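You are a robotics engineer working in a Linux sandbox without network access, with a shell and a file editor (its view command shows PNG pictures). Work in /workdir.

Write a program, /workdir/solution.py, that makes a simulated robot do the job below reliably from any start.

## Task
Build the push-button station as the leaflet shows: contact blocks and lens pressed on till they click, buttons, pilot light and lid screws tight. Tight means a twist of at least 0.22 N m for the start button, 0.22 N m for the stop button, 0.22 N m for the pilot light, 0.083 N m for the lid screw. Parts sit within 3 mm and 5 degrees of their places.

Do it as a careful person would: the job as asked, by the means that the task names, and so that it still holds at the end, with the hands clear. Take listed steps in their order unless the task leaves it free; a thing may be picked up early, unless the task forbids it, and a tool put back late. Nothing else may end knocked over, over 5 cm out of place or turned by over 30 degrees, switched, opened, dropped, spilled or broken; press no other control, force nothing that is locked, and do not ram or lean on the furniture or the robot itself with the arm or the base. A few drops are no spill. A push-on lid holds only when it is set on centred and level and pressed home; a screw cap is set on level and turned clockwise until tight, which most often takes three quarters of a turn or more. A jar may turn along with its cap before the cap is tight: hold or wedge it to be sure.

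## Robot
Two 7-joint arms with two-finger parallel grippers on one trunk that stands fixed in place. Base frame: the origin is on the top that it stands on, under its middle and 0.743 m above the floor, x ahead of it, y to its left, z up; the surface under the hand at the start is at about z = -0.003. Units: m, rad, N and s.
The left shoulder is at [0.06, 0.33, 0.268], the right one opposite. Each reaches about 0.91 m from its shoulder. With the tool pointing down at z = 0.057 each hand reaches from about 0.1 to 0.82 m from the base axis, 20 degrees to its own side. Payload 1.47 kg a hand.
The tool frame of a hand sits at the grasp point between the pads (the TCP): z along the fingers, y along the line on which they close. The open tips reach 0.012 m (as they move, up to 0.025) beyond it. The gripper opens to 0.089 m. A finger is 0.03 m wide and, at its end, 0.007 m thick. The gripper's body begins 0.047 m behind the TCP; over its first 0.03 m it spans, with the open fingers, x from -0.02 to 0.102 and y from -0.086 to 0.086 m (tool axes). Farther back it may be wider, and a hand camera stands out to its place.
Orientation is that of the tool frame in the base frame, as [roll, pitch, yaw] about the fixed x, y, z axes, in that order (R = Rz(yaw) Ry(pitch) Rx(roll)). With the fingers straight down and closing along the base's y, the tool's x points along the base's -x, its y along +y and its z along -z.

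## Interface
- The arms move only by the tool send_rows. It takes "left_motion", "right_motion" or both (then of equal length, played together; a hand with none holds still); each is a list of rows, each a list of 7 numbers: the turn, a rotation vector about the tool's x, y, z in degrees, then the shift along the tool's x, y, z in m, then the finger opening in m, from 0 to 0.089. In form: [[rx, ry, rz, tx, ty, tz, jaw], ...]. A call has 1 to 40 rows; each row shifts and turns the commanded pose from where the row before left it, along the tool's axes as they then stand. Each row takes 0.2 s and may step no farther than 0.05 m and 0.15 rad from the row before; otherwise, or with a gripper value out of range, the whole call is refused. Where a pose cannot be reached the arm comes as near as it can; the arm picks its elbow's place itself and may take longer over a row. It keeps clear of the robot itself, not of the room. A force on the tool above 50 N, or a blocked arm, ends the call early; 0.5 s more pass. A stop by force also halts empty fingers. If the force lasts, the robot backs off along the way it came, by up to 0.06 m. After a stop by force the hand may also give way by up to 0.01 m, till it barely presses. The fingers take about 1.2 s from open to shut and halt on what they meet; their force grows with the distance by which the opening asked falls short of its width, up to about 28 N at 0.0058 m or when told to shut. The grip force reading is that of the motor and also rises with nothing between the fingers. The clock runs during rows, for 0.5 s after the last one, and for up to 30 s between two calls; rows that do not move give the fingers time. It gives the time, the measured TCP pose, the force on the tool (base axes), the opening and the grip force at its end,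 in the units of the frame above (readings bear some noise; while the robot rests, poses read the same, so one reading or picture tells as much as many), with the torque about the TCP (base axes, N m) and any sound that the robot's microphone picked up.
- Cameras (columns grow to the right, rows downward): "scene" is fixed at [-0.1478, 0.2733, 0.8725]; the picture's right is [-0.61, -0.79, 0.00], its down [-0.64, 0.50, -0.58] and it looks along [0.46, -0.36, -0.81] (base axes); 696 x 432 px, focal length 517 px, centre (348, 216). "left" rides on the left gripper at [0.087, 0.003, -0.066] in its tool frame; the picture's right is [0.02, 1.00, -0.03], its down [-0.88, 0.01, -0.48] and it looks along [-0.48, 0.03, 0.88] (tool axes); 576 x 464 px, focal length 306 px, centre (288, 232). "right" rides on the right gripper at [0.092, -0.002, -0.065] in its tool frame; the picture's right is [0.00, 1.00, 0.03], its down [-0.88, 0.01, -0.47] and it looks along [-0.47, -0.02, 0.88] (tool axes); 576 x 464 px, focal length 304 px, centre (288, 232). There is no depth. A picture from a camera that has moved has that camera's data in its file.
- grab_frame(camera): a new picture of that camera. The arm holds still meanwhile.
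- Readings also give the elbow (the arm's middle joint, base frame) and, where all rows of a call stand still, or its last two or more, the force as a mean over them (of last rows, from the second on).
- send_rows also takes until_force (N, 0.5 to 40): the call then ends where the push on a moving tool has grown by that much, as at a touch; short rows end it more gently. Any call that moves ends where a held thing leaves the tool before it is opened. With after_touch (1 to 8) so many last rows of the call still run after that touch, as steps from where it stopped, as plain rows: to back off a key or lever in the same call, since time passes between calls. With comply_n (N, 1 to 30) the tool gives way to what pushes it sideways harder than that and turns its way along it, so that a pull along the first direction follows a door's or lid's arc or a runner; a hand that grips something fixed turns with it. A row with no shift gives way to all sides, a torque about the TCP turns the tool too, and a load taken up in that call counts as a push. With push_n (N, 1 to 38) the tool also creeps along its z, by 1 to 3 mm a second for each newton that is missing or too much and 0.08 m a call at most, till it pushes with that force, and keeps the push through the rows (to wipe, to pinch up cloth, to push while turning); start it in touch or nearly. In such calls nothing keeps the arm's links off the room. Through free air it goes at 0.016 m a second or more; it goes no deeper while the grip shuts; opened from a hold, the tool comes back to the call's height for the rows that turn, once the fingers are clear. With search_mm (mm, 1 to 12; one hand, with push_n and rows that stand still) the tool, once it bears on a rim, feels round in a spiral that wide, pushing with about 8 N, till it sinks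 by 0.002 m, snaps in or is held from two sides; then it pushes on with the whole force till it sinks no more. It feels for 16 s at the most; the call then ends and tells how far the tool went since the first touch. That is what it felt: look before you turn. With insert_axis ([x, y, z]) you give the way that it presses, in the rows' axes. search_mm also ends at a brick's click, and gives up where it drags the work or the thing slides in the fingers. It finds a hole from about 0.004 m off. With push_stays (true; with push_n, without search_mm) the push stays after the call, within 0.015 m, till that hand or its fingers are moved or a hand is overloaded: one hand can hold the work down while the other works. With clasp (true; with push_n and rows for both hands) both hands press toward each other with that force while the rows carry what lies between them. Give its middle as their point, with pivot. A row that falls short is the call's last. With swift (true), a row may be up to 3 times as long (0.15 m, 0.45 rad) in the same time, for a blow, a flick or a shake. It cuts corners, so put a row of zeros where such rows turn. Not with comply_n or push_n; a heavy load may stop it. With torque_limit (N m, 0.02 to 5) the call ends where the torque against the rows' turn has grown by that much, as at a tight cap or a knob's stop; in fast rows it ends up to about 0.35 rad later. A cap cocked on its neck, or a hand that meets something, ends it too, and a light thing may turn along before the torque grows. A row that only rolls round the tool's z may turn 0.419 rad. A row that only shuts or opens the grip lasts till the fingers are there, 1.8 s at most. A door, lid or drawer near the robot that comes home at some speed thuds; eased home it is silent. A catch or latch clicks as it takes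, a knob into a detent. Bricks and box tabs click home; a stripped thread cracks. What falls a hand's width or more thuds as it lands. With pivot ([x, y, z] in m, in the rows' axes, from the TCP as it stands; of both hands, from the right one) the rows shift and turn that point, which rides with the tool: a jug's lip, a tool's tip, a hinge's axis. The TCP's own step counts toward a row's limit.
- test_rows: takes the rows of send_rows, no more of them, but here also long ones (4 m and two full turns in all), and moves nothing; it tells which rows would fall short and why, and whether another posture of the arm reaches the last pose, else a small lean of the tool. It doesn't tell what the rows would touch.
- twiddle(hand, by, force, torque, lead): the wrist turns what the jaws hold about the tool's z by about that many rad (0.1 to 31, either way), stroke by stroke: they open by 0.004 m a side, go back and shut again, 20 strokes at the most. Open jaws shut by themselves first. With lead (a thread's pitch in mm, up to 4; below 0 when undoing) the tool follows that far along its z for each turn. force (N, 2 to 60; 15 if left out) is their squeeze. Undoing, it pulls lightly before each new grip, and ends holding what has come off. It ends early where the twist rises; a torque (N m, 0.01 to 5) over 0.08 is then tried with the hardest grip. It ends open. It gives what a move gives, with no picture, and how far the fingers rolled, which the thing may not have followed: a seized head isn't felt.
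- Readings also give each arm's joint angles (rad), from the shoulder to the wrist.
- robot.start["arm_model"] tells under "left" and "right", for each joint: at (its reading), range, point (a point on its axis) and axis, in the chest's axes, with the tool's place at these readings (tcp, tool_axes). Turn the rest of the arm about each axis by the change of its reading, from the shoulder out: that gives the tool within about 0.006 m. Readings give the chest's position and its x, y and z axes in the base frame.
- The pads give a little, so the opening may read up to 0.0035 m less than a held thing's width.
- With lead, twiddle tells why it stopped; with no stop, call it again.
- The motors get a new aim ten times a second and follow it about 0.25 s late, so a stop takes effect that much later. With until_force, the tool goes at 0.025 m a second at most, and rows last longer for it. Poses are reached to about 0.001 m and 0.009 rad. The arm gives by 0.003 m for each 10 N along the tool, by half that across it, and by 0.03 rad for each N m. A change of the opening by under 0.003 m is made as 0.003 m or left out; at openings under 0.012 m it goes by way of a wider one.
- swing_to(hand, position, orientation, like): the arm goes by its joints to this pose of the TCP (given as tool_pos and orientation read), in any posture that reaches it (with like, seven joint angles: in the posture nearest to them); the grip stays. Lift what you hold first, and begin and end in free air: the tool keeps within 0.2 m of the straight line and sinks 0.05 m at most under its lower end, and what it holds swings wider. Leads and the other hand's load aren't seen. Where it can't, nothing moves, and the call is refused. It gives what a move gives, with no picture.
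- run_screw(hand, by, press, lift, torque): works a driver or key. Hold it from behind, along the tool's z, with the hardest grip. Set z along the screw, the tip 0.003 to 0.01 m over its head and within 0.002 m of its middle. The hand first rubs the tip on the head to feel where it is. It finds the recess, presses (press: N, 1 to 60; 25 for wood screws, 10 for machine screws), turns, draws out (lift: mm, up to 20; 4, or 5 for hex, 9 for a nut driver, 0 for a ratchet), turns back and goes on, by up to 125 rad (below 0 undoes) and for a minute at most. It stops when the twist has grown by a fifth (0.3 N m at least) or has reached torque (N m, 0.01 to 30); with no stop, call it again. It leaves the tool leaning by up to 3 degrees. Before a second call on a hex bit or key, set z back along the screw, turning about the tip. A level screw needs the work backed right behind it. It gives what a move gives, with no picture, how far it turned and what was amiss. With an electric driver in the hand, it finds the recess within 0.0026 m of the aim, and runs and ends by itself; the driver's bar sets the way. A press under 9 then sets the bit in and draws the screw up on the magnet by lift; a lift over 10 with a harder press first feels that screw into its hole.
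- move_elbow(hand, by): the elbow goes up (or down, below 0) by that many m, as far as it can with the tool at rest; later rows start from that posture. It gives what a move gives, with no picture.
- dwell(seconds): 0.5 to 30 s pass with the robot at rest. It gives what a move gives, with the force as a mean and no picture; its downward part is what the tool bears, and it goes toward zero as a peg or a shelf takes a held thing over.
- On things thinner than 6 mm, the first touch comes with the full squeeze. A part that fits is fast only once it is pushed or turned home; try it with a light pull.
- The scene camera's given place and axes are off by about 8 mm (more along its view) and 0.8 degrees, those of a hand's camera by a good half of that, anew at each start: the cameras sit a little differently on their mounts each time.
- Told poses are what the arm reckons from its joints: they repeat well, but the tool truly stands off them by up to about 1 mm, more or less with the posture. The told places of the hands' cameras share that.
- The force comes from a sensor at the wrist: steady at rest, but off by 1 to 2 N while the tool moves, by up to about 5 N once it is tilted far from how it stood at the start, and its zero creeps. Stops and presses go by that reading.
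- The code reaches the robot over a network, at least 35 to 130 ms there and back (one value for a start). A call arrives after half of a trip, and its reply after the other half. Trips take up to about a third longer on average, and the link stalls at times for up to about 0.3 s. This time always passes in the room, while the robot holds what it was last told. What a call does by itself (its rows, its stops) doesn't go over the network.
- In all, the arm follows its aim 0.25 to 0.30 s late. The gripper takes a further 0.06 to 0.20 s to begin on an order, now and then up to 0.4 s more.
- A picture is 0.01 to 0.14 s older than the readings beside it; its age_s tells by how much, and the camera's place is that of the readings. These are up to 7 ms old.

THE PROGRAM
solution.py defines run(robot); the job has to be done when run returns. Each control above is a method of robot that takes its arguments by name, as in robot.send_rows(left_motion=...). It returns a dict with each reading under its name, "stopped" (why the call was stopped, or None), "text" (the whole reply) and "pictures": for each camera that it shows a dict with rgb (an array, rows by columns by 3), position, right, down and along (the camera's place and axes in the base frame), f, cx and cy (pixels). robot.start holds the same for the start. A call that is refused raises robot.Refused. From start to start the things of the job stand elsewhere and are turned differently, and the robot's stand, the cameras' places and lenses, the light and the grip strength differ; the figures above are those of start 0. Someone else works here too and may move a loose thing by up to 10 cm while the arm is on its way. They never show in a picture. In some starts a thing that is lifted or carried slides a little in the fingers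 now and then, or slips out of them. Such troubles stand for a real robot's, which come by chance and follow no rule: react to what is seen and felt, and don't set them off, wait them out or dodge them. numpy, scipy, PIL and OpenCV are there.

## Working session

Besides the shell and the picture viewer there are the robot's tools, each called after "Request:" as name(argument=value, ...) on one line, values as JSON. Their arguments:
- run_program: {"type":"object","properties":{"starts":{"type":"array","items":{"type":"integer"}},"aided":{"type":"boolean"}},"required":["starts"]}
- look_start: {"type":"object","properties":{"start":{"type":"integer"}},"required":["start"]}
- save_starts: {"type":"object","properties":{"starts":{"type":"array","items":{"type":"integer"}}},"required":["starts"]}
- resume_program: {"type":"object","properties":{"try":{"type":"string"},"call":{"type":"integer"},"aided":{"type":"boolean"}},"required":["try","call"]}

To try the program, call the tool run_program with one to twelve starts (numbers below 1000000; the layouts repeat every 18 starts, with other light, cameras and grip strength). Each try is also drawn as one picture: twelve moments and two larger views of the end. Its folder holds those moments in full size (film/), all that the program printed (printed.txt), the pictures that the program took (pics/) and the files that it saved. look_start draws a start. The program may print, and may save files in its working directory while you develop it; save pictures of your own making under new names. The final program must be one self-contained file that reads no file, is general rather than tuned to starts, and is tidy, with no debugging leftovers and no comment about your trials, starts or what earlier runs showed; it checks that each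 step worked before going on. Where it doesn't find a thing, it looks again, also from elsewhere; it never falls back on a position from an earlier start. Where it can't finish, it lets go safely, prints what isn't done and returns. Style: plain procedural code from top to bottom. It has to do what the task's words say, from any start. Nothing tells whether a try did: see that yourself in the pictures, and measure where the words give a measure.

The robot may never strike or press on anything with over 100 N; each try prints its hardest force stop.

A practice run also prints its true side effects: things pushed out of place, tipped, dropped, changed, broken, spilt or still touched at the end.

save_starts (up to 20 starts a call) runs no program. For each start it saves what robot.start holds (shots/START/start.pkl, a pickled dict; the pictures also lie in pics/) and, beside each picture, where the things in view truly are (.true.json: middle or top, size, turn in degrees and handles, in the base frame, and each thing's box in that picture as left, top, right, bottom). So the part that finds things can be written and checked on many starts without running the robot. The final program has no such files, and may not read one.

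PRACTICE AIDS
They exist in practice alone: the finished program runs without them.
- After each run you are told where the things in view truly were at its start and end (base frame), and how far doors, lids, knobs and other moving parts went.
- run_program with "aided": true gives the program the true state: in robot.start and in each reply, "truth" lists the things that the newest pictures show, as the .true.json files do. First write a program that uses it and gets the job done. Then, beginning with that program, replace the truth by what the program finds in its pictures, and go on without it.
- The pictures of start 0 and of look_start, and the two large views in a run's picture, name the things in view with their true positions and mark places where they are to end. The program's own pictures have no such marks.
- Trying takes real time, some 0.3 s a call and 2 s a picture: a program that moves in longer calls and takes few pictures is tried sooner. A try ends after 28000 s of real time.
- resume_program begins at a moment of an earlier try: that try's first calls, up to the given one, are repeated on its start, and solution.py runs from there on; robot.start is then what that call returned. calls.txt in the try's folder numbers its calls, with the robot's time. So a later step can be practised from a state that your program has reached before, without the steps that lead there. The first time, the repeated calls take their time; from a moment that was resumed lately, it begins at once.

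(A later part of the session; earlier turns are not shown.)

```bash
cd /workdir && cat src/p4_motion.py
```

```text
# ---------------------------------------------------------------- arms: kinematics and room

def load_arms(start):
    chest, axes = np.array(start["chest position"]), np.array(start["chest axes"]).T
    S["arm"] = {}
    for hand in HANDS:
        model = start["arm_model"][hand]
        S["arm"][hand] = {"at": np.array(model["at"]), "range": np.array(model["range"]),
                          "point": np.array(model["point"]) @ axes.T + chest, "axis": unit(model["axis"]) @ axes.T,
                          "tcp": axes @ model["tcp"] + chest, "R": spin(rotvec(axes @ np.array(model["tool_axes"]).T))}


def shoulder(hand):
    return S["arm"][hand]["point"][0]


def from_columns(points):
    """The level distance from the nearest of the shoulders and the mast between them."""
    return np.min([norm(points[..., :2] - foot[:2]) for foot in (*map(shoulder, HANDS), 0 * EZ)], 0)


def other_hand(hand):
    return HANDS[1 - HANDS.index(hand)]


def forward(hand, q):
    """Tool places, tool axes, joint points and joint axes for an array of postures."""
    arm = S["arm"][hand]
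    R, t, points, axes = np.tile(np.eye(3), (len(q), 1, 1)), np.zeros((len(q), 3)), [], []
    for i, (point, axis) in enumerate(zip(arm["point"], arm["axis"])):
        points.append(R @ point + t)
        axes.append(R @ axis)
        R = R @ spin(np.outer(q[:, i] - arm["at"][i], axis))
        t = points[-1] - R @ point
    return R @ arm["tcp"] + t, R @ arm["R"], np.stack(points, 1), np.stack(axes, 1)


def inverse(hand, p, R, q, rounds=30, margin=0.02):
    """Postures with a high elbow for arrays of poses, starting from q, and what they miss by."""
    low, high = S["arm"][hand]["range"].T + [[margin], [-margin]]
    low = np.where((np.arange(7) == 5) & (q > 0), 2 * margin, low)
    for k in range(rounds):
        p0, R0, points, axes = forward(hand, q)
        miss = np.c_[p - p0, 0.3 * rotvec(R @ R0.transpose(0, 2, 1))][..., None]
        JT = np.concatenate([np.cross(axes, p0[:, None] - points), 0.3 * axes], 2)
        drift = (-q * [0, 0, 0.3, 0, 0.05, 0, 0] * (k < rounds - 8))[..., None]
        for _ in range(2):
            J = JT.transpose(0, 2, 1)
            step = (drift + JT @ np.linalg.solve(J @ JT + 1e-4 * np.eye(6), miss - J @ drift))[..., 0]
            JT = JT * ~((q <= low) & (step < 0) | (q >= high) & (step > 0))[..., None]
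        q = np.clip(q + step / np.maximum(1, np.abs(step).max(1, keepdims=True) / 0.5), low, high)
    return q, norm(miss[..., 0])


def strain(hand, q):
    """A cost that grows as postures near a joint's stop, a stretched arm or a straight wrist."""
    low, high = S["arm"][hand]["range"].T
    slack = np.minimum(q - low, high - q)
    return (np.sum(np.maximum(0.45 - slack, 0) ** 2, 1) * 12 + np.abs(q[:, 2]) + 0.25 * np.abs(q[:, 4])
            + 0.08 * np.abs(q[:, 6]) + 4 * np.maximum(0.9 - q[:, 3], 0) + 3 * np.maximum(0.45 - q[:, 5], 0)
            + np.maximum(-0.9 - q[:, 1], 0) + np.maximum(np.abs(q[:, 4]) - 1.3, 0))


def postures(hand, poses):
    """The easiest posture for each pose and its cost, which is infinite out of reach."""
    p, R = (np.array([pose[k] for pose in poses]) for k in (0, 1))
    wrist = p - 0.25 * R[:, :, 2] - shoulder(hand)
    swivel = np.arctan2(wrist[:, 1], wrist[:, 0]) * np.sign(S["arm"][hand]["axis"][0][2])
    seeds = np.repeat([[0, 0, 0, 2, 0, 1.2, roll] for roll in (-2.0, 0.0, 2.0)], len(p), axis=0)
    seeds[:, 0] = np.tile(swivel, 3)
    q, miss = inverse(hand, np.tile(p, (3, 1)), np.tile(R, (3, 1, 1)), seeds, margin=0.08)
    cost = (strain(hand, q) + (miss > 0.5 * MM) * (100 + 1000 * miss)).reshape(3, -1)
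    return q.reshape(3, -1, 7)[cost.argmin(0), np.arange(len(p))], np.where(cost.min(0) < 100, cost.min(0), np.inf)


def gripper_boxes(jaw):
    """Low and high corners of the boxes that hold one half of the gripper, in tool axes."""
    w, t = jaw / MM / 2, pad_tip(jaw) / MM
    return np.array([[(-15.7, w, -47), (15.7, w + 7, t + 1)], [(-7.5, w, -47), (7.5, w + 14, t - 14)],
                     [(-19, w, -47), (19, w + 28, t - 38)], [(-20, 0, -80), (20, max(w + 42, 60), -47)],
                     [(20, 0, -140), (102, 24, -47)], [(-40, 0, -150), (40, 60, -77)],
                     [(-56, 0, -117), (-20, 16, -81)], [(-46, 0, -290), (46, 46, -150)]]) * MM


def lowest(boxes, up):
    """The least height of the gripper's boxes over the tool point, for an upward way in tool axes."""
    ups = np.array([up, up * [1, -1, 1]])[:, None]
    return np.minimum(boxes[:, 0] * ups, boxes[:, 1] * ups).sum(-1).min()


def over_table(p, R, jaw):
    return p[2] - S["table"] + lowest(gripper_boxes(jaw)[2:], R[2])


def clearance(p, R, jaw, cloud):
    """The gripper's distance from the cloud and the wall; the table counts for all but the fingers."""
    boxes, (normal, distance) = gripper_boxes(jaw), S["wall"]
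    least = min(over_table(p, R, jaw), distance - p @ normal + lowest(boxes, -normal @ R) - 0.05)
    local = (cloud - p) @ R
    local[:, 1] = np.abs(local[:, 1])
    local = local[(local[:, 1] < 0.13) & (np.abs(local[:, 0] - 0.03) < 0.12) & (local[:, 2] < 0.07)]
    for k, (low, high) in enumerate(boxes):
        out = np.maximum(low - local, local - high)
        gap = norm(np.maximum(out, 0)).min(initial=0.04)
        least = min(least, gap if k < 3 else gap - 4 * MM)
    return min(least, 0.036)


def spine(hand, q):
    """Points along the arm: six from the wrist to the elbow, then the upper arm, the hand and its camera."""
    p, R, points = (value[0] for value in forward(hand, q[None])[:3])
    return np.vstack([np.linspace(points[5], points[3], 6), np.linspace(points[2], points[1], 5),
                      p + np.array([(0, 0, -0.24), (0, 0, -0.17), (0, 0, -0.1), (0.06, 0, -0.1)]) @ R.T])


def arm_clearance(points, cloud):
    """The distance of the arm along these points from the table, the wall, the cloud and the unseen space overhead."""
    forearm = points[:6]
    tall = cloud[cloud[:, 2] > forearm[:, 2].min() - 0.11]
    return min(norm(tall[:, None] - forearm).min(initial=1.0), forearm[:, 2].min() - S["table"], 0.81 - forearm[:, 2].max(),
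               S["wall"][1] - (forearm @ S["wall"][0]).max() - 0.03) - 0.06


def self_clearance(hand, points, other=None):
    """Its distance from the mast and from the other arm as it rests."""
    other = S["resting"][other_hand(hand)] if other is None else other
    return min(norm(points[:, :2]).min() - 0.095, norm(other[:, None] - points).min() - 0.135)


def placed(without=()):
    """The parts whose places are known and that are in no hand; what is seated goes with the base."""
    parts = [part for part in S["parts"] if part["t"] is not None and "held" not in part
             and not any(part is other for other in without)]
    return [part for part in parts if not part.get("seated") or parts[0] is S["base"]]


def obstacles(without=(), coarse=False, held=True):
    """Points on the fixtures, on the placed parts and, unless that is to be planned anew, on the hand that holds the station.
    Unless the screwdriver is known to be held or upright, all the ways in which it may lean in its stand are barred."""
    driver, bodies = S["driver"], placed(without)
    if "stand" in S and "held" not in driver and (driver["t"] is None or driver["R"][2, 2] < 0.9 and not without):
        bodies += [{**driver, "t": S["stand"], "R": turn(axis, 6)} for axis in (EX, EY, -EX, -EY)]
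    cloud = np.vstack([S["fixtures"]] + [to_world(body, body["shape"]["cloud"]) for body in bodies]
                      + ([S["brace"]["cloud"]] if held and S["brace"] else []))
    if coarse:
        cell = np.floor(cloud / 0.012).astype(np.int64) @ [1, 1000, 1000000]
        cloud = cloud[np.unique(cell, return_index=True)[1]]
    return cloud


# ---------------------------------------------------------------- arms: moves

def lose(part, how):
    """Gives up the step, as the part is no longer where it was thought to be; the base's old place stays barred meanwhile."""
    part.update(hint=middle(part), t=part["t"] if part is S["base"] else None, seated=False)
    part.pop("held", None)
    raise RuntimeError(f"the {part['kind']} {how}")


def command(control, **arguments):
    """Calls the robot and follows what the hands hold."""
    reply = S["last"] = getattr(S["robot"], control)(**arguments)
    S["heard"] += str(reply.get("heard", ""))
    for part in S["parts"]:
        if "held" in part:
            hold(part["held"], part, *part["in hand"])
            if "left the tool" in str(reply["stopped"]) or reading(part["held"], "width") < part["width"] - 4 * MM:
                lose(part, "slipped out of the fingers")
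    return reply


def hold(hand, part, offset, axes):
    """Notes how the part sits in the hand."""
    p, R = tool(hand)
    part.update({"held": hand, "in hand": (offset, axes), "t": p + R @ offset, "R": R @ axes})


def reading(hand, name):
    return np.array(S["last"][f"{hand}_{name}"], float)


def tool(hand):
    return reading(hand, "tool_pos"), Rotation.from_euler("xyz", reading(hand, "orientation")).as_matrix()


def aim(hand):
    """The pose from which the next row starts: the last one asked, unless the free tool reads otherwise."""
    (p, R), (p0, R0) = tool(hand), S["aim"].get(hand, tool(hand))
    if norm(reading(hand, "force") - S["unloaded"][hand]) > 2.5:
        return p0, R0
    if norm(p - p0) > 1.3 * MM or norm(rotvec(R0.T @ R)) > 0.012:
        return p, R
    return p0 + 0.3 * (p - p0), R0 @ spin(0.3 * rotvec(R0.T @ R))


def send(hand, rows, **options):
    for first in range(0, len(rows), 40):
        motion = [[float(value) for value in row] for row in rows[first:first + 40]]
        reply = command("send_rows", **{f"{hand}_motion": motion}, **options)
        if reply["stopped"] or "push_n" in options:
            S["aim"].pop(hand, None)
        if reply["stopped"]:
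            break
    return reply


def hold_still(hand, rows=1, **options):
    return send(hand, [[0] * 6 + [S["jaw"][hand]]] * rows, **options)


def set_jaw(hand, jaw):
    S["jaw"][hand] = float(np.clip(jaw, 0, OPEN))
    hold_still(hand)
    return float(reading(hand, "width"))


def move(hand, p, R=None, step=0.035, **options):
    """Takes the tool along a straight line; falling short of the end counts as a stop."""
    p0, R0 = aim(hand)
    twist = np.zeros(3) if R is None else rotvec(R0.T @ R)
    count = int(np.ceil(max(norm(p - p0) / step, norm(twist) / 0.13, 1)))
    rows = [[*np.degrees(twist / count), *((p - p0) @ R0 @ spin(twist * k / count) / count), S["jaw"][hand]]
            for k in range(count)]
    S["aim"][hand] = p, R0 if R is None else R
    reply = send(hand, rows, **options)
    if not reply["stopped"] and "out of reach" in reply["text"] and norm(tool(hand)[0] - p) > 4 * MM:
        reply["stopped"] = "out of reach"
    return reply


def line_poses(start, end, gap=0.03):
    twist = rotvec(start[1].T @ end[1])
    shares = np.linspace(0, 1, int(max(norm(end[0] - start[0]) / gap, norm(twist) / 0.25)) + 2)
    return start[0] + np.outer(shares, end[0] - start[0]), start[1] @ spin(np.outer(shares, twist))


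def follow(hand, q, start, end):
    """The posture in which a straight move ends, or None where the arm cannot follow it."""
    for p, R in zip(*line_poses(start, end, 0.06)):
        q, miss = inverse(hand, p[None], R[None], q[None], 8)
        q = q[0]
        if miss[0] > MM:
            return None
    return q


def path_clearance(hand, places, axes, cloud):
    """The least room that the gripper and what it holds have along these poses."""
    least = min(clearance(p, R, max(S["jaw"][hand], 0.04), cloud) for p, R in zip(places, axes))
    for part in S["parts"]:
        if part.get("held") == hand:
            offset, axes_in_hand = part["in hand"]
            points = to_world({**part, "t": offset, "R": axes_in_hand}, part["shape"]["outline"])
            for p, R in zip(places, axes):
                world = points @ R.T + p
                near = cloud[(cloud[:, 2] > world[:, 2].min() - 0.04) & (norm(cloud - p) < 0.2)]
                least = min(least, norm(near[:, None] - world).min(initial=1.0) - 0.008, world[:, 2].min() - S["table"])
    return least


def raised(hand, pose, q, height):
    """The pose lifted to a height: clear of the robot's columns, off the wrist's stop and within the arm's length."""
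    p, R, arm = vec(*pose[0][:2], max(pose[0][2], height)), pose[1], S["arm"][hand]
    rise = p[2] - pose[0][2]
    outs = p + np.clip(0.23 - from_columns(p), 0, rise) * np.array([turn(EZ, azimuth)[:, 0] for azimuth in range(-60, 61, 20)])
    p = outs[np.argmax(from_columns(outs) + 0.3 * outs[:, 0])]
    roll = np.clip(np.clip(q[6], -2.7, 2.7) - q[6], -4 * rise, 4 * rise)
    wrist = p - 0.25 * R[:, 2] - shoulder(hand)
    excess = norm(wrist[:2]) - np.sqrt(max(0.68 ** 2 - wrist[2] ** 2, 0.01))
    return p - unit(wrist * [1, 1, 0]) * np.clip(excess, 0, rise), R @ spin(roll * arm["axis"][6] @ arm["R"])


def is_clear(hand, start, end, cloud):
    """Whether a straight move has room enough, or at least nearly as much as its ends have."""
    places, axes = line_poses(start, end, 0.015)
    ends = path_clearance(hand, places[[0, -1]], axes[[0, -1]], cloud)
    return path_clearance(hand, places, axes, cloud) >= min(0.02, 0.8 * ends - MM, ends)


def swing_clearance(hand, q0, q1, cloud):
    path = q0 + np.outer(np.linspace(0, 1, int(np.abs(q1 - q0).max() / 0.12) + 4), q1 - q0)
    (places, axes), spines = forward(hand, path)[:2], [spine(hand, q) for q in path[::2]]
    return min(path_clearance(hand, places, axes, cloud), places[:, 2].min() - S["table"] - 0.04,
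               *(min(arm_clearance(points, cloud), self_clearance(hand, points) + 0.015) for points in spines))


def work_with(hand):
    """Clears the other hand away and takes over the table's height as this hand reckons it."""
    if S["working"] != hand:
        if not S["brace"]:
            park(S["working"])
        step = S["level"].get(hand, S["table"]) - S["table"]
        for part in placed():
            part["t"] = part["t"] + EZ * step
        S.update(working=hand, table=S["table"] + step)


def travel(hand, p, R):
    """Takes the hand from free air to a pose in free air, over whatever stands between."""
    work_with(hand)
    arrived = fly(hand, p, R)
    if S["brace"] and not arrived:
        S["avoid"].append((S["brace"]["hand"], *S["brace"]["pose"]))
    need(arrived, f"the {hand} arm did not get through")


def park_pose(hand):
    """Out to the hand's side or, where the wall is near, up beside its shoulder."""
    side, (normal, distance) = np.sign(shoulder(hand)[1]), S["wall"]
    room = distance - shoulder(hand) @ normal - 0.19
    azimuth, out = side * 80, vec(0.44, 0, 0.08)
    if room < max(0.25, turn(EZ, azimuth) @ out @ normal):
        azimuth, out = heading(normal) - side * np.degrees(np.arccos(np.clip(room / 0.26, -1, 1))), vec(0.26, 0, 0.2)
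    return shoulder(hand) + turn(EZ, azimuth) @ out, pointing_down(azimuth)


def parked(hand):
    return postures(hand, [park_pose(hand)])[0][0]


def park(hand):
    fly(hand, *park_pose(hand))
    S["resting"] = {side: spine(side, reading(side, "joint angles") if side == hand else parked(side)) for side in HANDS}


def swing(hand, q, pose=None, splits=3):
    """Goes by the joints to a posture. A wide arc is done in halves, so that the robot does not cut it short."""
    path = np.linspace(reading(hand, "joint angles"), q, 9)
    places, axes = forward(hand, path)[:2]
    chord, pose = np.linspace(places[0], places[-1], 30), pose or (places[-1], axes[-1])
    if not splits or norm(places[:, None] - chord).min(1).max() < 0.12 and places[:, 2].min() > chord[:, 2].min() - 0.035:
        try:
            command("swing_to", hand=hand, position=pose[0].tolist(), like=q.tolist(),
                    orientation=Rotation.from_matrix(pose[1]).as_euler("xyz").tolist())
            S["aim"][hand] = pose
            return not S["last"]["stopped"]
        except S["robot"].Refused:
            splits = min(splits, 1)
    return splits > 0 and swing(hand, path[4], None, splits - 1) and swing(hand, q, pose, splits - 1)


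def swing_route(hand, q0, q1, cloud, room, direct):
    """The postures by which the arm gets from one to the other: directly, or drawn in on the way."""
    for share in (1,) if direct else (0.5, 0.7, 0.3):
        via = q0 + share * (q1 - q0)
        if share < 1:
            via[1:6] = -0.45, 0, 2.15, 0, 1.44
        if swing_clearance(hand, q0, via, cloud) > room and (share == 1 or swing_clearance(hand, via, q1, cloud) > room):
            return [via, q1][share == 1:]
    return []


def goes_straight(hand, pose, q1, cloud):
    """Whether a straight move gets to the pose unhindered, and in about this posture."""
    q = follow(hand, reading(hand, "joint angles"), tool(hand), pose)
    return q is not None and np.abs(q - q1).max() < 0.5 and is_clear(hand, tool(hand), pose, cloud)


def hop(hand, p, R):
    """Goes straight to a near pose, else up, across by the joints and down; it ends where the arm takes another posture."""
    cloud, start, q0 = obstacles(coarse=True), tool(hand), reading(hand, "joint angles")
    q1 = postures(hand, [(p, R)])[0][0]
    if norm(p - start[0]) < 0.15 and norm(rotvec(start[1].T @ R)) < 0.6 and goes_straight(hand, (p, R), q1, cloud):
        return not move(hand, p, R)["stopped"]
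    for room, direct, height in itertools.product((0.018, 0.004, 0), (True, False), (0.09, 0.12, 0.15, 0.19, 0.25, 0.32, 0.39)):
        over_start, over_goal = raised(hand, start, q0, S["table"] + height), raised(hand, (p, R), q1, S["table"] + height)
        qa, qb = follow(hand, q0, start, over_start), follow(hand, q1, (p, R), over_goal)
        qa = q0 if qa is None else qa
        stages = [] if qb is None else swing_route(hand, qa, qb, cloud, room, direct)
        if stages and is_clear(hand, start, over_start, cloud) and is_clear(hand, over_goal, (p, R), cloud):
            if norm(over_start[0] - start[0]) > 5 * MM and move(hand, *over_start)["stopped"]:
                return False
            if np.abs(reading(hand, "joint angles") - qa).max() > 0.45:
                return False
            if not all(swing(hand, q, over_goal if q is stages[-1] else None) for q in stages):
                if S["last"]["stopped"] or not goes_straight(hand, over_goal, qb, cloud) or move(hand, *over_goal)["stopped"]:
                    return False
            return (norm(over_goal[0] - p) < 2 * MM or not move(hand, p, R)["stopped"]) and norm(tool(hand)[0] - p) < 0.01
    return False


def unwind(hand):
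    """Swings a contorted arm some of the way to its parking posture; tells whether it moved."""
    q0, cloud = reading(hand, "joint angles"), obstacles(coarse=True)
    tries = q0 + (parked(hand) - q0) * np.clip(np.random.uniform(-0.2, 1.4, (60, 7)), 0, 1)
    room = min(0.01, swing_clearance(hand, q0, q0, cloud) - MM)
    for q in tries[np.argsort(strain(hand, tries))] if strain(hand, q0[None])[0] > 1.5 else ():
        if swing_clearance(hand, q0, q, cloud) > room:
            swing(hand, q, splits=2)
            if np.abs(reading(hand, "joint angles") - q0).max() > 0.02:
                return True
    return False


def fly(hand, p, R):
    """Gets the hand to the pose by hops, as long as it meets nothing; tells whether it did."""
    for _ in range(5):
        before = S["last"]
        if hop(hand, p, R):
            return True
        if S["last"] is before and not unwind(hand) or "out of reach" not in (S["last"]["stopped"] or "out of reach"):
            break
    return False
```

```bash
cd /workdir && cat src/p7_task.py
```

```text
# ---------------------------------------------------------------- seating parts

def over_seat(part, body=None):
    """How far the part stands from its seat, in mm along the base's axes."""
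    return to_body(S["base"], (body or part)["t"]) / MM - part["seat"]


def look_at_station(hand, part, goal):
    """Brings the held part to the goal and fits both it and the station afresh."""
    travel(hand, *tool_for(part, goal))
    view = snap(hand)
    fit_in_hand(hand, part, view)
    refit(S["base"], [view])


def lower_in(hand, part, yaw):
    """Sets the held part into its seat as far as a light push takes it; where it catches, it taps around."""
    rim, rest, limit = FITS[family(part["kind"])][:3]
    taps, scatter = {"grommet": (24, (0.2, 0.36)), "screw": (15, 0.5)}.get(family(part["kind"]), (9, 0.5))
    S["avoid"].append((hand, *tool_for(part, seat_pose(part, 0, yaw))))
    lookout = seat_pose(part, max(42, 60 - part["seat"][2]), yaw)
    if part["kind"] == "lid":
        sides = [seat_pose(part, 50, yaw, (0, y)) for y in (-95, 95)]
        poses, cloud = [tool_for(part, side) for side in sides], obstacles(coarse=True)
        lookout = sides[np.argmin(postures(hand, poses)[1] - [100 * path_clearance(hand, [p], [R], cloud) for p, R in poses])]
    for k in range(taps):
        if k % 3 == 0:
            look_at_station(hand, part, lookout)
            move(hand, *tool_for(part, seat_pose(part, max(rim + 11, 26), yaw)))
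        descend(hand, *tool_for(part, seat_pose(part, rest, yaw, spiral(k) * scatter)), (rim - rest + 2.5) * MM, 2.5 * MM)
        if over_seat(part)[2] < limit:
            return S["avoid"].pop()
        rise(hand, max(rim + 3 - over_seat(part)[2], 3) * MM)
    raise RuntimeError(f"the {part['kind']} did not go in")


def ease_off(hand):
    hold_still(hand, 6, push_n=float(max(1.0, 1.5 + S["unloaded"][hand][2])))


def press(hand):
    """Pushes along the fingers, harder and harder, and eases off; tells whether something clicked.
    The arm bends aside under load, so the hard pushes sway against that."""
    for force in (16, 29, 34, 38):
        if "snap" not in S["heard"]:
            aside = unit((reading(hand, "force") - S["unloaded"][hand]) * [1, 1, 0]) @ tool(hand)[1] * 0.5 * MM
            send(hand, [[0, 0, 0, *(k * aside), S["jaw"][hand]] for k in ([1] * 8 + [-1] * 8 if force > 30 else [0] * 5)], push_n=force)
    ease_off(hand)
    return "snap" in S["heard"]


def grips_from_above(height, width, azimuths):
    """Grips along a part's axis, with the fingertips at this height on it."""
    return [{"p": EZ * (height + pad_tip(width) + MM), "R": pointing_down(azimuth), "width": width, "cost": 0}
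            for azimuth in azimuths]


def reach_over(hand, part, grip, jaw):
    """Takes the empty hand over its grip on a seated part and fits the station afresh; gives the picture."""
    p, R = grip_pose(part, grip)
    travel(hand, p + 0.06 * EZ, R)
    set_jaw(hand, jaw)
    view = snap(hand)
    refit(S["base"], [view])
    p, R = grip_pose(part, grip)
    move(hand, p + 0.04 * EZ, R, until_force=7)
    return view


def press_home(part):
    """Presses a seated block or lens with the fingertips till it clicks."""
    height, width, step = (15, 0.0, 30) if part["kind"] == "lens" else (33, 0.014, 180)
    choices = grips_from_above((height + 4) * MM * S["scale"], width, range(0, 360, step))
    cost, hand, grip, _ = carries([part], [part], choices, obstacles([part]))[0]
    need(np.isfinite(cost), f"the {part['kind']} is out of reach")
    S["heard"] = ""
    reach_over(hand, part, grip, width)
    descend(hand, *grip_pose(part, grip), beyond=8 * MM)
    clicked = press(hand)
    sunk = grip_pose(part, grip)[0][2] - tool(hand)[0][2]
    rise(hand, 0.05)
    need(clicked or sunk > 3 * MM, f"the {part['kind']} did not click")
    part["fast"] = True


def in_seat(part, body):
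    """Whether the body stands as the part does in its seat."""
    limit, _, symmetry = FITS[family(part["kind"])][2:]
    off, R = over_seat(part, body), S["base"]["R"].T @ body["R"]
    askew = 0 if is_round(part["kind"]) else abs((heading(R[:, 0]) + symmetry / 2) % symmetry - symmetry / 2)
    return norm(off[:2]) < 2.5 and off[2] < limit + 0.5 and max(askew, angle_between(R[:, 2], EZ)) < 5


def sits_well(part, views):
    """Whether the views show the part in its seat."""
    others, fits = in_sight_of(part), []
    for body in (seat_pose(part, over) for over in {0, min(FITS[family(part["kind"])][1], 4)}):
        body["t"] += best_shift(body, views, lattice([EX, EY], [2 * MM] * 2, 0.5 * MM), 1.5, others)[0]
        fits.append(refine(body, views, (2 * MM, 2 * MM, MM, 0.02, 0.02, 0.03), others))
    fit = max(fits, key=lambda fit: judge(fit, views, others))
    return judge(fit, views, others) > 0.22 and in_seat(part, fit)


def confirm_seat(hand, part):
    """Looks at the seated part from where the hand is and, in doubt, from all round."""
    part.update(seat_pose(part), seated=True)
    base, lid = S["base"], part["kind"] == "lid"
    station = {**base, "kind": "box", "shape": S["shapes"]["box"]} if lid else base
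    for distance in (0.2, 0.26) if lid else (0, 0.16, 0.22):
        views = close_ups(hand, middle(part), distance) if distance else [snap(hand)]
        fit = settled(station, views, [] if lid else in_sight_of(base))
        if convincing(fit):
            base.update(t=fit["t"], R=turn(EZ, heading(fit["R"][:, 0])))
            follow_base()
            if sits_well(part, views):
                return base.update(kind=station["kind"], shape=station["shape"])
    refit(base, views)
    lose(part, "does not sit in its place")


def install(part):
    """Fetches the part and puts it into its seat."""
    look_for(part)
    kind = family(part["kind"])
    floor, symmetry = FITS[kind][3:]
    if "fast" in part and in_seat(part, part):
        return part.update(seat_pose(part), seated=True)
    hand, yaw = fetch(part, [{**seat_pose(part, 8 * (kind == "screw"), yaw), "yaw": yaw} for yaw in range(0, 360, symmetry)], floor)
    S["heard"] = ""
    lower_in(hand, part, yaw)
    part["fast"] = press(hand) if kind in ("block", "lens") else kind not in ("button", "screw")
    let_go(hand, part, 2.5 * MM)
    if kind == "button":
        part.update(seat_pose(part), seated=True)
        roll(hand, np.degrees(-wrist_roll(hand)) - 150)
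        turn_button(hand, 300, 1)
        loosen(hand, 3 * MM)
    rise(hand, 0.06)
    confirm_seat(hand, part)


# ---------------------------------------------------------------- holding the station

def awkwardness(places, axis, tall):
    """How badly a station on these places, with its length along the axis, suits two hands.
    The one that has no screwdriver will hold it from its end, and that wrist needs room from its own shoulder."""
    crowding = sum(np.maximum(0.15 - tall[cell_of(places + end * axis)], 0) for end in (0.09, -0.09))
    for handle, end in itertools.product(S["handles"][:1], (0.3, -0.3)):
        wrist = places + end * axis - shoulder(other_hand(nearest_hand(handle)))
        crowding = crowding + 0.8 * np.maximum(0.23 - norm(wrist[..., :2]), 0)
    return norm((places - 0.3 * EX)[..., :2] / [0.1, 0.08]) ** 2 + 5 * axis[0] ** 2 + 100 * crowding


def place_station():
    """Moves the station between the arms if that gives the hands clearly more room. With its lid on, it is slid."""
    base, places, closed = S["base"], lattice([EX, EY], [0.16, 0.2], 0.01) + 0.32 * EX, S["base"]["kind"] == "box"
    clear = np.ones(MAP_SIZE[::-1], np.uint8)
    clear[cell_of(S["fixtures"][S["fixtures"][:, 2] > S["table"] + 0.065])] = 0
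    tall, room = cv2.distanceTransform(clear, cv2.DIST_L2, 5) * CELL, free_room(base)
    outline = np.vstack([lattice([EX, EY], [0.1, 0.03], 0.0099), lattice([EX, EY], [0.015, 0.043], 0.014)]) * S["scale"]
    now, goals = awkwardness(base["t"], base["R"][:, 0], tall), []
    for yaw in range(-90, 91, 10) if closed else range(0, 360, 10):
        R = turn(EZ, yaw + heading(base["R"][:, 0]))
        cost = awkwardness(places, R[:, 0], tall)
        for share in np.linspace(1, 0.1, 10 if closed else 1):
            swept = base["t"] + share * (places[:, None] - base["t"]) + outline @ (turn(EZ, share * yaw) @ base["R"]).T
            cost[room[cell_of(swept)].min(1) < 0.004 + 0.014 * share] = np.inf
        if cost.min() < 0.7 * now - (0.5 if closed else 1):
            goals.append({**resting("base", R, places[cost.argmin()]), "cost": cost.min()})
    if goals and closed:
        slide_station(goals)
    elif goals:
        carry_out(base, carries([base], goals, grips("base", [floor_under(base)]), obstacles([base]))[0])


def slide_station(goals):
    """Draws the station over the table, by one of its ends, to the easiest of the goals."""
    base, cloud = S["base"], obstacles([S["base"]])
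    choices = [grip for hand in HANDS for grip in braces(hand, cloud, ((-12, 13), (-22, 15)))]
    cost, hand, grip, goal = carries([base], goals, choices, cloud)[0]
    need(np.isfinite(cost) and is_clear(hand, grip_pose(base, grip), grip_pose(goal, grip), cloud), "the station cannot be slid")
    take_hold(hand, {**grip, "hand": hand})
    p, R = grip_pose(goal, grip)
    move(hand, vec(*p[:2], aim(hand)[0][2]), R, step=5 * MM, until_force=8)
    p, R = tool(hand)
    base["R"] = turn(EZ, heading(R @ grip["R"][0]))
    base["t"] = vec(*(p - base["R"] @ grip["p"])[:2], base["t"][2])
    follow_base()
    release()
    refit(base, [snap(hand)])


def arm_cloud(hand, q, jaw):
    """Points on the gripper and the forearm in this posture."""
    p, R = (value[0] for value in forward(hand, q[None])[:2])
    halves = np.vstack([np.stack(np.meshgrid(*[np.linspace(a, b, int((b - a) / 0.015) + 2) for a, b in ends.T]), -1).reshape(-1, 3)
                        for ends in gripper_boxes(jaw)])
    balls = spine(hand, q)[:6, None] + 0.06 * unit(lattice(np.eye(3), [2] * 3, 1))
    return np.vstack([np.vstack([halves, halves * [1, -1, 1]]) @ R.T + p, balls.reshape(-1, 3)])


def braces(hand, cloud, stances=((-12, 32), (-25, 32), (-35, 37), (-45, 44), (-53, 51), (68, 40), (73, 42), (78, 45))):
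    """The ways in which this hand can hold the station by one of its ends, at these leans and heights of the fingertips."""
    width, found = 58.2 * MM * S["scale"], []
    for end in (-1, 1):
        for lean, height in stances:
            R = pointing_down(90 + 90 * end * np.sign(lean), lean)
            grip = {"p": vec(86 * end, 0, height) * MM * S["scale"] - R[:, 2] * pad_tip(width), "R": R, "width": width + 0.014}
            cost = grip_costs(hand, [grip], [S["base"]], cloud)[0, 0] + abs(abs(lean) - 25) / 60
            if np.isfinite(cost):
                pose = grip_pose(S["base"], grip)
                q = postures(hand, [pose])[0][0]
                kept = bool(S["brace"]) and S["brace"]["hand"] == hand and np.allclose(S["brace"]["p"], grip["p"])
                found.append({**grip, "hand": hand, "pose": pose, "cost": cost - 2 * kept, "kept": kept,
                              "cloud": arm_cloud(hand, q, width), "spine": spine(hand, q)[:13]})
    return found


def brace(jobs, bodies=()):
    """Holds the station, clear of the bodies, for one of the jobs: a hand and the pose from which it turns.
    Gives the job's number."""
    cloud, plans = obstacles([S["base"]], held=False), []
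    around = np.vstack([cloud] + [to_world(body, body["shape"]["cloud"]) for body in bodies])
    options = {hand: braces(other_hand(hand), around) for hand in {hand for hand, _ in jobs}}
    for number, (hand, (p, R)) in enumerate(jobs):
        poses = [(p, R @ turn(EZ, angle)) for angle in (0, 45, 90)]
        qs, costs = lifting_postures(hand, poses)
        if np.isfinite(costs).all() and np.ptp(qs, axis=0).max() < 2 and min(clearance(p, R, 0.045, cloud) for p, R in poses) > 5 * MM:
            spines = [spine(hand, q) for q in qs]
            for option in options[hand]:
                room = min(min(clearance(p, R, 0.045, option["cloud"]), arm_clearance(points, option["cloud"]),
                               self_clearance(hand, points, option["spine"])) for points, (p, R) in zip(spines, poses))
                crossed = (option["pose"][0] - p) @ unit(shoulder(hand) - shoulder(option["hand"])) > 0.03
                plans += [(costs.max() + option["cost"] + 0.045 / room + 2 * crossed, number, option)] if room > 4 * MM else []
    need(plans, "the station cannot be held")
    _, number, option = min(plans, key=lambda plan: plan[0])
    if not option["kept"]:
        take_hold(option["hand"], option)
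    return number


def take_hold(hand, grip):
    release()
    p, R = grip_pose(S["base"], grip)
    S["avoid"].append((hand, p, R))
    travel(hand, p + 0.06 * EZ, R)
    set_jaw(hand, grip["width"] + 4 * MM)
    refit(S["base"], [snap(hand)])
    S["brace"], S["resting"][hand] = grip, grip["spine"]
    need(not move(hand, *grip_pose(S["base"], grip), step=0.01, until_force=8)["stopped"], "the holding hand met something")
    need(abs(set_jaw(hand, 0) - 57 * MM * S["scale"]) < 4 * MM, "the holding hand missed the station")
    S["avoid"].pop()


def release():
    """Lets go of the station and clears the holding hand away."""
    if S["brace"]:
        hand = S["brace"]["hand"]
        park(other_hand(hand))
        work_with(hand)
        S["brace"] = None
        loosen(hand, 8 * MM)
        rise(hand, 0.06)


# ---------------------------------------------------------------- tightening

def wrist_roll(hand):
    """The last joint's angle, counted the way that tightens."""
    arm = S["arm"][hand]
    return reading(hand, "joint angles")[6] * np.sign(arm["axis"][6] @ arm["R"][:, 2])


def roll(hand, degrees, step=23.0, rest=0, **options):
    count = int(abs(degrees) // step) + 1
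    p, R = aim(hand)
    S["aim"][hand] = p, R @ turn(EZ, degrees)
    jaw = S["jaw"][hand]
    return send(hand, [[0, 0, degrees / count, 0, 0, 0, jaw]] * count + [[0] * 6 + [jaw]] * rest, **options)


def turn_button(hand, span, strokes, torque=0.08):
    """Turns the button between the fingers, with a light push, till it resists with the torque; keeps hold."""
    place, start = tool(hand)[0], wrist_roll(hand)
    for stroke in range(strokes):
        if stroke:
            loosen(hand, 3 * MM)
            roll(hand, np.degrees(start - wrist_roll(hand)))
        set_jaw(hand, 0)
        move(hand, place - 3 * MM * EZ)
        stopped = roll(hand, span, 12, torque_limit=torque)["stopped"]
        place[2] = tool(hand)[0][2]
        move(hand, place)
        if stopped:
            break


def wring(hand, torque, span):
    """Turns on in small steps till the twist reaches the torque; gives the greatest twist felt."""
    twist = greatest = 0.0
    while greatest < torque and span > 0:
        step = 2.5 if twist > 0.6 * torque else 4.0
        roll(hand, step, rest=3)
        twist = reading(hand, "wrist_torque")[2] - S["untwisted"]
        greatest, span = max(greatest, twist), span - step
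    return greatest


def plate_skew(plate, view):
    """By how many degrees a seated plate is turned about its collar."""
    others = in_sight_of(plate)
    fits = [refine(seat_pose(plate, 0, yaw), [view], (MM, MM, MM, 0.02, 0.02, 0.1), others, reaches=(4, 3, 2, 2, 1))
            for yaw in range(-18, 19, 6)]
    fit = max(fits, key=lambda fit: judge(fit, [view], others))
    return heading(fit["R"][:, 0] @ S["base"]["R"]) * (judge(fit, [view], others) > 0.27)


def square_plate(plate, skew):
    """Nudges a plate that has ridden up on a rib back between the ribs, by its front end."""
    release()
    width = 37 * MM * S["scale"]
    choices = [{**grip, "p": grip["p"] - 0.034 * EY} for grip in grips_from_above(2 * MM, width, (90, 270))]
    cost, hand, grip, _ = carries([plate], [plate], choices, obstacles([S["base"]]))[0]
    need(np.isfinite(cost), f"the {plate['kind']} is out of reach")
    reach_over(hand, plate, grip, width + 0.012)
    aside = np.sign(skew) * max(0.55 * abs(skew) - 4.5, 0.1 * abs(skew))
    descend(hand, *grip_pose(seat_pose(plate, 0, 0, (aside, 0)), grip), beyond=0, force=2.5)
    set_jaw(hand, width)
    move(hand, *grip_pose(plate, grip))
    loosen(hand, 2 * MM)
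    rise(hand, 0.06)


def tighten_button(part):
    """Turns a button tight while the other hand holds the station. Its plate has to lie square before and after."""
    if S["in a row"] % 4 == 2:
        place_station()
    width, _, foot = grip_faces(part["kind"], EZ)[0][1:4]
    width, hands = width * MM * S["scale"], [hand for hand in HANDS for _ in range(12)]
    choices = grips_from_above(max(foot - 1, 19) * MM * S["scale"], width, range(0, 360, 30)) * 2
    number = brace([(hand, grip_pose(part, grip)) for hand, grip in zip(hands, choices)])
    hand = hands[number]
    plate = next(other for other in placed() if family(other["kind"]) == "plate" and other["seat"][0] == part["seat"][0])
    skew = plate_skew(plate, reach_over(hand, part, choices[number], width + 9 * MM))
    askew = abs(skew) > min(3.3 + 0.3 * part.get("setbacks", 0), 4.9)
    if askew and not part.get("run down"):
        square_plate(plate, skew)
        raise RuntimeError(f"the {plate['kind']} lay askew")
    need(not descend(hand, *grip_pose(part, choices[number]), beyond=0), f"the fingers did not get to the {part['kind']}")
    start, part["run down"] = wrist_roll(hand), not askew
    if askew:
        roll(hand, 85)
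        turn_button(hand, -85, 10, 1.0)
        raise RuntimeError(f"the {plate['kind']} was clamped askew")
    need(abs(set_jaw(hand, 0) + MM - width) < 3 * MM, f"the fingers missed the {part['kind']}")
    turn_button(hand, 85, 20)
    for _ in range(3):
        loosen(hand, 3 * MM)
        roll(hand, np.degrees(start - wrist_roll(hand)))
        set_jaw(hand, 0)
        twist = wring(hand, 0.31, 80)
        roll(hand, -np.degrees(0.06 * twist))
        if twist > 0.26:
            break
    loosen(hand, 3 * MM)
    rise(hand, 0.06)
    need(twist > 0.26, f"the {part['kind']} did not get tight")
    view = snap(hand)
    refit(S["base"], [view])
    need(abs(plate_skew(plate, view)) < 4.9, f"the {plate['kind']} turned along")
    part["fast"] = True


def spot_driver(places):
    """Looks for the screwdriver in its stand at these places, and notes the floor of its hole; tells whether it is there."""
    for place in places[:2]:
        foot = vec(*place[:2], S["table"])
        views = close_ups(nearest_hand(foot), foot + 0.15 * EZ, 0.22, (-28, -14, 0))
        stand = [{"shape": join([box(-18, 18, -18, 18, -9, 70)]), "R": np.eye(3), "t": foot}]
        upright = {**S["driver"], "R": np.eye(3), "t": foot + 7 * MM * EZ}
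        upright["t"] += best_shift(upright, views, lattice([EX, EY], [0.021] * 2, 3 * MM), 4, stand)[0]
        fits = [refine({**upright, "R": turn(EZ, yaw)}, views, LOOSE, stand, reaches=(16, 12, 8, 6, 4, 3, 2, 2))
                for yaw in range(0, 180, 45)]
        fit = max(fits, key=lambda fit: judge(fit, views, stand))
        if judge(fit, views, stand) > 0.33:
            lean = fit["R"][:, 2] * [0.068, 0.068, 0]
            S["stand"] = fit["t"] + unit(lean) * max(norm(lean) - 3 * MM, 0)
            S["handles"] = [S["stand"]]
            S["driver"].update(t=fit["t"], R=fit["R"])
            map_fixtures()
            return True
    return False


def find_driver():
    """Makes sure that the screwdriver stands in its stand, and where."""
    driver = S["driver"]
    if spot_driver(S["handles"]):
        return
    if "from" in driver:
        look_for(driver)
        stow_driver(*fetch(driver, [{"t": S["stand"], "R": turn(EZ, yaw), "yaw": yaw} for yaw in range(0, 360, 20)], 90))
    else:
        S["handles"] = handle_places(sweep(0.04))
    need(spot_driver(S["handles"]), "the screwdriver was not found")


def over_stand(hand, goal, pose):
    """The tool's pose once it has drawn the screwdriver out of the stand; it leans if the arm is too short."""
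    level = np.cross(goal["t"] - shoulder(hand), EZ)
    tip = goal["t"] + goal["R"][:, 2] * 0.082 * S["scale"]
    poses = [(tip + turn(level, lean) @ (pose[0] - goal["t"]), turn(level, lean) @ pose[1]) for lean in range(14)]
    return poses[np.argmin(postures(hand, poses)[1] + [0.15 * lean + 5 * (lean > 7) for lean in range(14)])]


def take_driver(hand):
    """Draws the screwdriver out of its stand, held from behind."""
    driver = S["driver"]
    work_with(hand)
    choices = grips_from_above(0.141 * S["scale"], 30.3 * MM * S["scale"], range(0, 360, 90))
    poses, cloud = [grip_pose(driver, grip) for grip in choices], obstacles([driver])
    costs = postures(hand, poses)[1] + [k % 2 if clearance(*pose, 0.06, cloud) > 5 * MM else np.inf for k, pose in enumerate(poses)]
    need(np.isfinite(costs.min()), "the screwdriver is out of reach")
    over = over_stand(hand, driver, poses[costs.argmin()])
    travel(hand, *over)
    set_jaw(hand, 0.06)
    move(hand, *poses[costs.argmin()], step=4 * MM, until_force=5)
    need(norm(tool(hand)[0] - poses[costs.argmin()][0]) < 5 * MM, "the fingers did not get to the screwdriver")
    grasp(hand, driver, choices[costs.argmin()])
    need(not move(hand, *over, step=0.012)["stopped"], "the screwdriver did not come free")


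def carry_driver(hand, p, R):
    """Takes the screwdriver to well above this pose of the tool, and sees how it sits in the fingers."""
    travel(hand, *raised(hand, (p, R), postures(hand, [(p, R)])[0][0], p[2] + 0.04))
    fit_in_hand(hand, S["driver"], snap(hand))


def stow_driver(hand, yaw):
    """Sets the held screwdriver upright into its stand, tapping ever farther round till it finds the hole."""
    driver = S["driver"]
    for k in range(30):
        spot = {"t": S["stand"] + vec(*spiral(driver.get("taps", 0) % 120), 0) * 1.3 * MM, "R": turn(EZ, yaw)}
        if k % 6 == 0:
            carry_driver(hand, *over_stand(hand, spot, tool_for(driver, spot)))
        p, R = tool_for(driver, spot)
        over = over_stand(hand, spot, (p, R))
        move(hand, *over)
        move(hand, p - 3 * MM * EZ, R, step=4 * MM, until_force=6)
        if norm(tool(hand)[0] - p) < 0.02:
            let_go(hand, driver, 0.012)
            driver.update(t=None, taps=0)
            return move(hand, *over, step=0.015)
        move(hand, *over, step=0.012)
        driver["taps"] = driver.get("taps", 0) + 1
    raise RuntimeError("the screwdriver did not go into its stand")


def brace_for(hand, screw):
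    """Holds the station so that this hand can work the screwdriver on the screw; gives the tool's azimuth for that."""
    driver, azimuths = S["driver"], range(0, 360, 20)
    driver["seat"] = screw["seat"] + 19.6 * EZ
    standing = seat_pose(driver)
    return azimuths[brace([(hand, (to_world(standing, 0.165 * EZ), pointing_down(azimuth))) for azimuth in azimuths], [standing])]


def tap(hand, yaw, aside):
    """Lifts the screwdriver's tip and sets it down so far beside the screw's axis; gives where it came to rest."""
    p, R = tool_for(S["driver"], seat_pose(S["driver"], 5.5, yaw, aside))
    rise(hand, p[2] - aim(hand)[0][2])
    move(hand, p, R)
    move(hand, p - 0.013 * EZ, R, step=0.8 * MM, until_force=2.5)
    return over_seat(S["driver"])


def find_recess(hand, yaw):
    """Looks at the screw and taps about on its head till the tip sinks in; gives where it rests."""
    look_at_station(hand, S["driver"], seat_pose(S["driver"], 20, yaw))
    top, misses = tap(hand, yaw, (0, -2.7))[2], 0
    while misses < 18:
        tip = tap(hand, yaw, 0.9 * spiral(misses))
        top, misses = max(top, tip[2]), (misses + 1) * (tip[2] < top + 0.7)
        if 1.3 < top - tip[2] < 3.45:
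            return tip
    raise RuntimeError("the screwdriver did not find a screw's recess")


def quarter_turns(hand, yaw, tip):
    """Turns the screw a few times, as long as the tip falls back into the recess; tells whether it got tight."""
    for _ in range(7):
        rise(hand, -4 * MM)
        if move(hand, *tool_for(S["driver"], seat_pose(S["driver"], tip[2] - 4, yaw - 90, tip[:2])), torque_limit=0.06)["stopped"]:
            rise(hand, -6 * MM)
            twist = wring(hand, 0.135, 36)
            roll(hand, -3)
            if twist > 0.115 and over_seat(S["driver"])[2] < -1:
                return True
        depth, tip = over_seat(S["driver"])[2], tap(hand, yaw, tip[:2])
        if not -0.8 < tip[2] - depth < 1.5:
            break
    return False


def drive(hand, screw):
    """Runs a screw in till it is tight, while the other hand holds the station."""
    driver = S["driver"]
    yaw = brace_for(hand, screw) - heading(tool_for(driver, S["base"])[1][:, 0])
    carry_driver(hand, *tool_for(driver, seat_pose(driver, 20, yaw)))
    need(norm(driver["in hand"][0]) < 0.141 * S["scale"] + 0.04, "the screwdriver slid in the fingers")
    screw["fast"] = any(quarter_turns(hand, yaw, find_recess(hand, yaw)) for _ in range(9))
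    rise(hand, 0.03)
    need(screw["fast"], "a screw did not get tight")


def tighten_screws(screws):
    """Fetches the screwdriver, drives the far screw and then the near one, and puts it back."""
    find_driver()
    if S["in a row"] % 4 == 2:
        place_station()
    hand = nearest_hand(S["driver"]["t"])
    screws = sorted((screw for screw in screws if not screw["fast"]), key=lambda screw: -norm(screw["t"] - shoulder(hand)))
    if screws:
        brace_for(hand, screws[0])
        take_driver(hand)
        for screw in screws:
            drive(hand, screw)
        stow_driver(hand, heading(S["driver"]["from"]["R"][:, 0]))
        release()
        find_driver()


# ---------------------------------------------------------------- the job

def back_off():
    """After a setback: puts back what the working hand holds and takes both hands into free air."""
    hand = S["working"]
    held = [part for part in S["parts"] if "held" in part]
    if not S["brace"] or S["brace"]["hand"] != hand:
        if not held and S["jaw"][hand] == 0:
            loosen(hand)
        move(hand, tool(hand)[0] + 0.05 * EZ * (tool(hand)[0][2] < 0.3), step=0.01)
    for part in held:
        if part is S["driver"] and part["from"]["R"][2, 2] > 0.9:
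            stow_driver(hand, heading(part["from"]["R"][:, 0]))
        else:
            put_back(hand, part)
    release()


def lay_down():
    """Lowers what a hand still holds till it touches, and lets go."""
    for part in S["parts"]:
        if "held" in part:
            hand = part.pop("held")
            move(hand, vec(*tool(hand)[0][:2], S["table"]), step=5 * MM, until_force=4)
            loosen(hand)
            rise(hand, 0.1)


def find_station():
    """Looks for the base together with all that is seated on it."""
    base, former = S["base"], dict(S["base"])
    S["shapes"][base["kind"]], base["t"] = whole_shape(base), None
    try:
        look_near(base, base["hint"])
        look_for(base)
    finally:
        base["shape"] = S["shapes"][base["kind"]] = former["shape"]
        base["t"] = former["t"] if base["t"] is None else base["t"]
    del base["hint"]
    follow_base()


def attempt(action, *arguments):
    """Tries the action; after a setback it says why, backs off and gives False."""
    try:
        if S["shaken"]:
            back_off()
        S["shaken"] = False
        if "hint" in S["base"]:
            find_station()
        for part in S["parts"]:
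            if "hint" in part:
                look_near(part, part.pop("hint"))
        action(*arguments)
    except (RuntimeError, S["robot"].Refused) as setback:
        print("Setback:", setback)
        S["shaken"] = True
    S["in a row"] = (S["in a row"] + 1) * S["shaken"]
    return not S["shaken"]


def see_to(action, parts, state):
    """Works through the parts till each has reached the state."""
    for _ in range(5):
        for part in parts:
            for _ in range(2):
                if not part.get(state) and not attempt(action, part):
                    part["setbacks"] = part.get("setbacks", 0) + 1
                    need(S["in a row"] < 14, "nothing works any more")
    need(all(part.get(state) for part in parts), "a step failed again and again")


def build():
    survey()
    for parts in S["steps"]:
        kind = family(parts[0]["kind"])
        if kind in ("block", "grommet", "lid"):
            attempt(place_station) or attempt(place_station)
        see_to(install, parts, "seated")
        if kind == "screw":
            need(any(attempt(tighten_screws, parts) for _ in range(8)), "the screwdriver's work failed again and again")
        else:
            see_to(tighten_button if kind == "button" else press_home, parts, "fast")
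        release()


def run(robot):
    begin(robot)
    try:
        build()
    except (RuntimeError, robot.Refused) as reason:
        print("Stopped:", reason)
    if not any(attempt(park, S["working"]) for _ in range(3)):
        lay_down()
    undone = [part["kind"] for part in S["parts"][1:-1] if not (part.get("seated") and part["fast"])]
    print("Not done: " + ", ".join(undone) if undone else "The station is built.")
```

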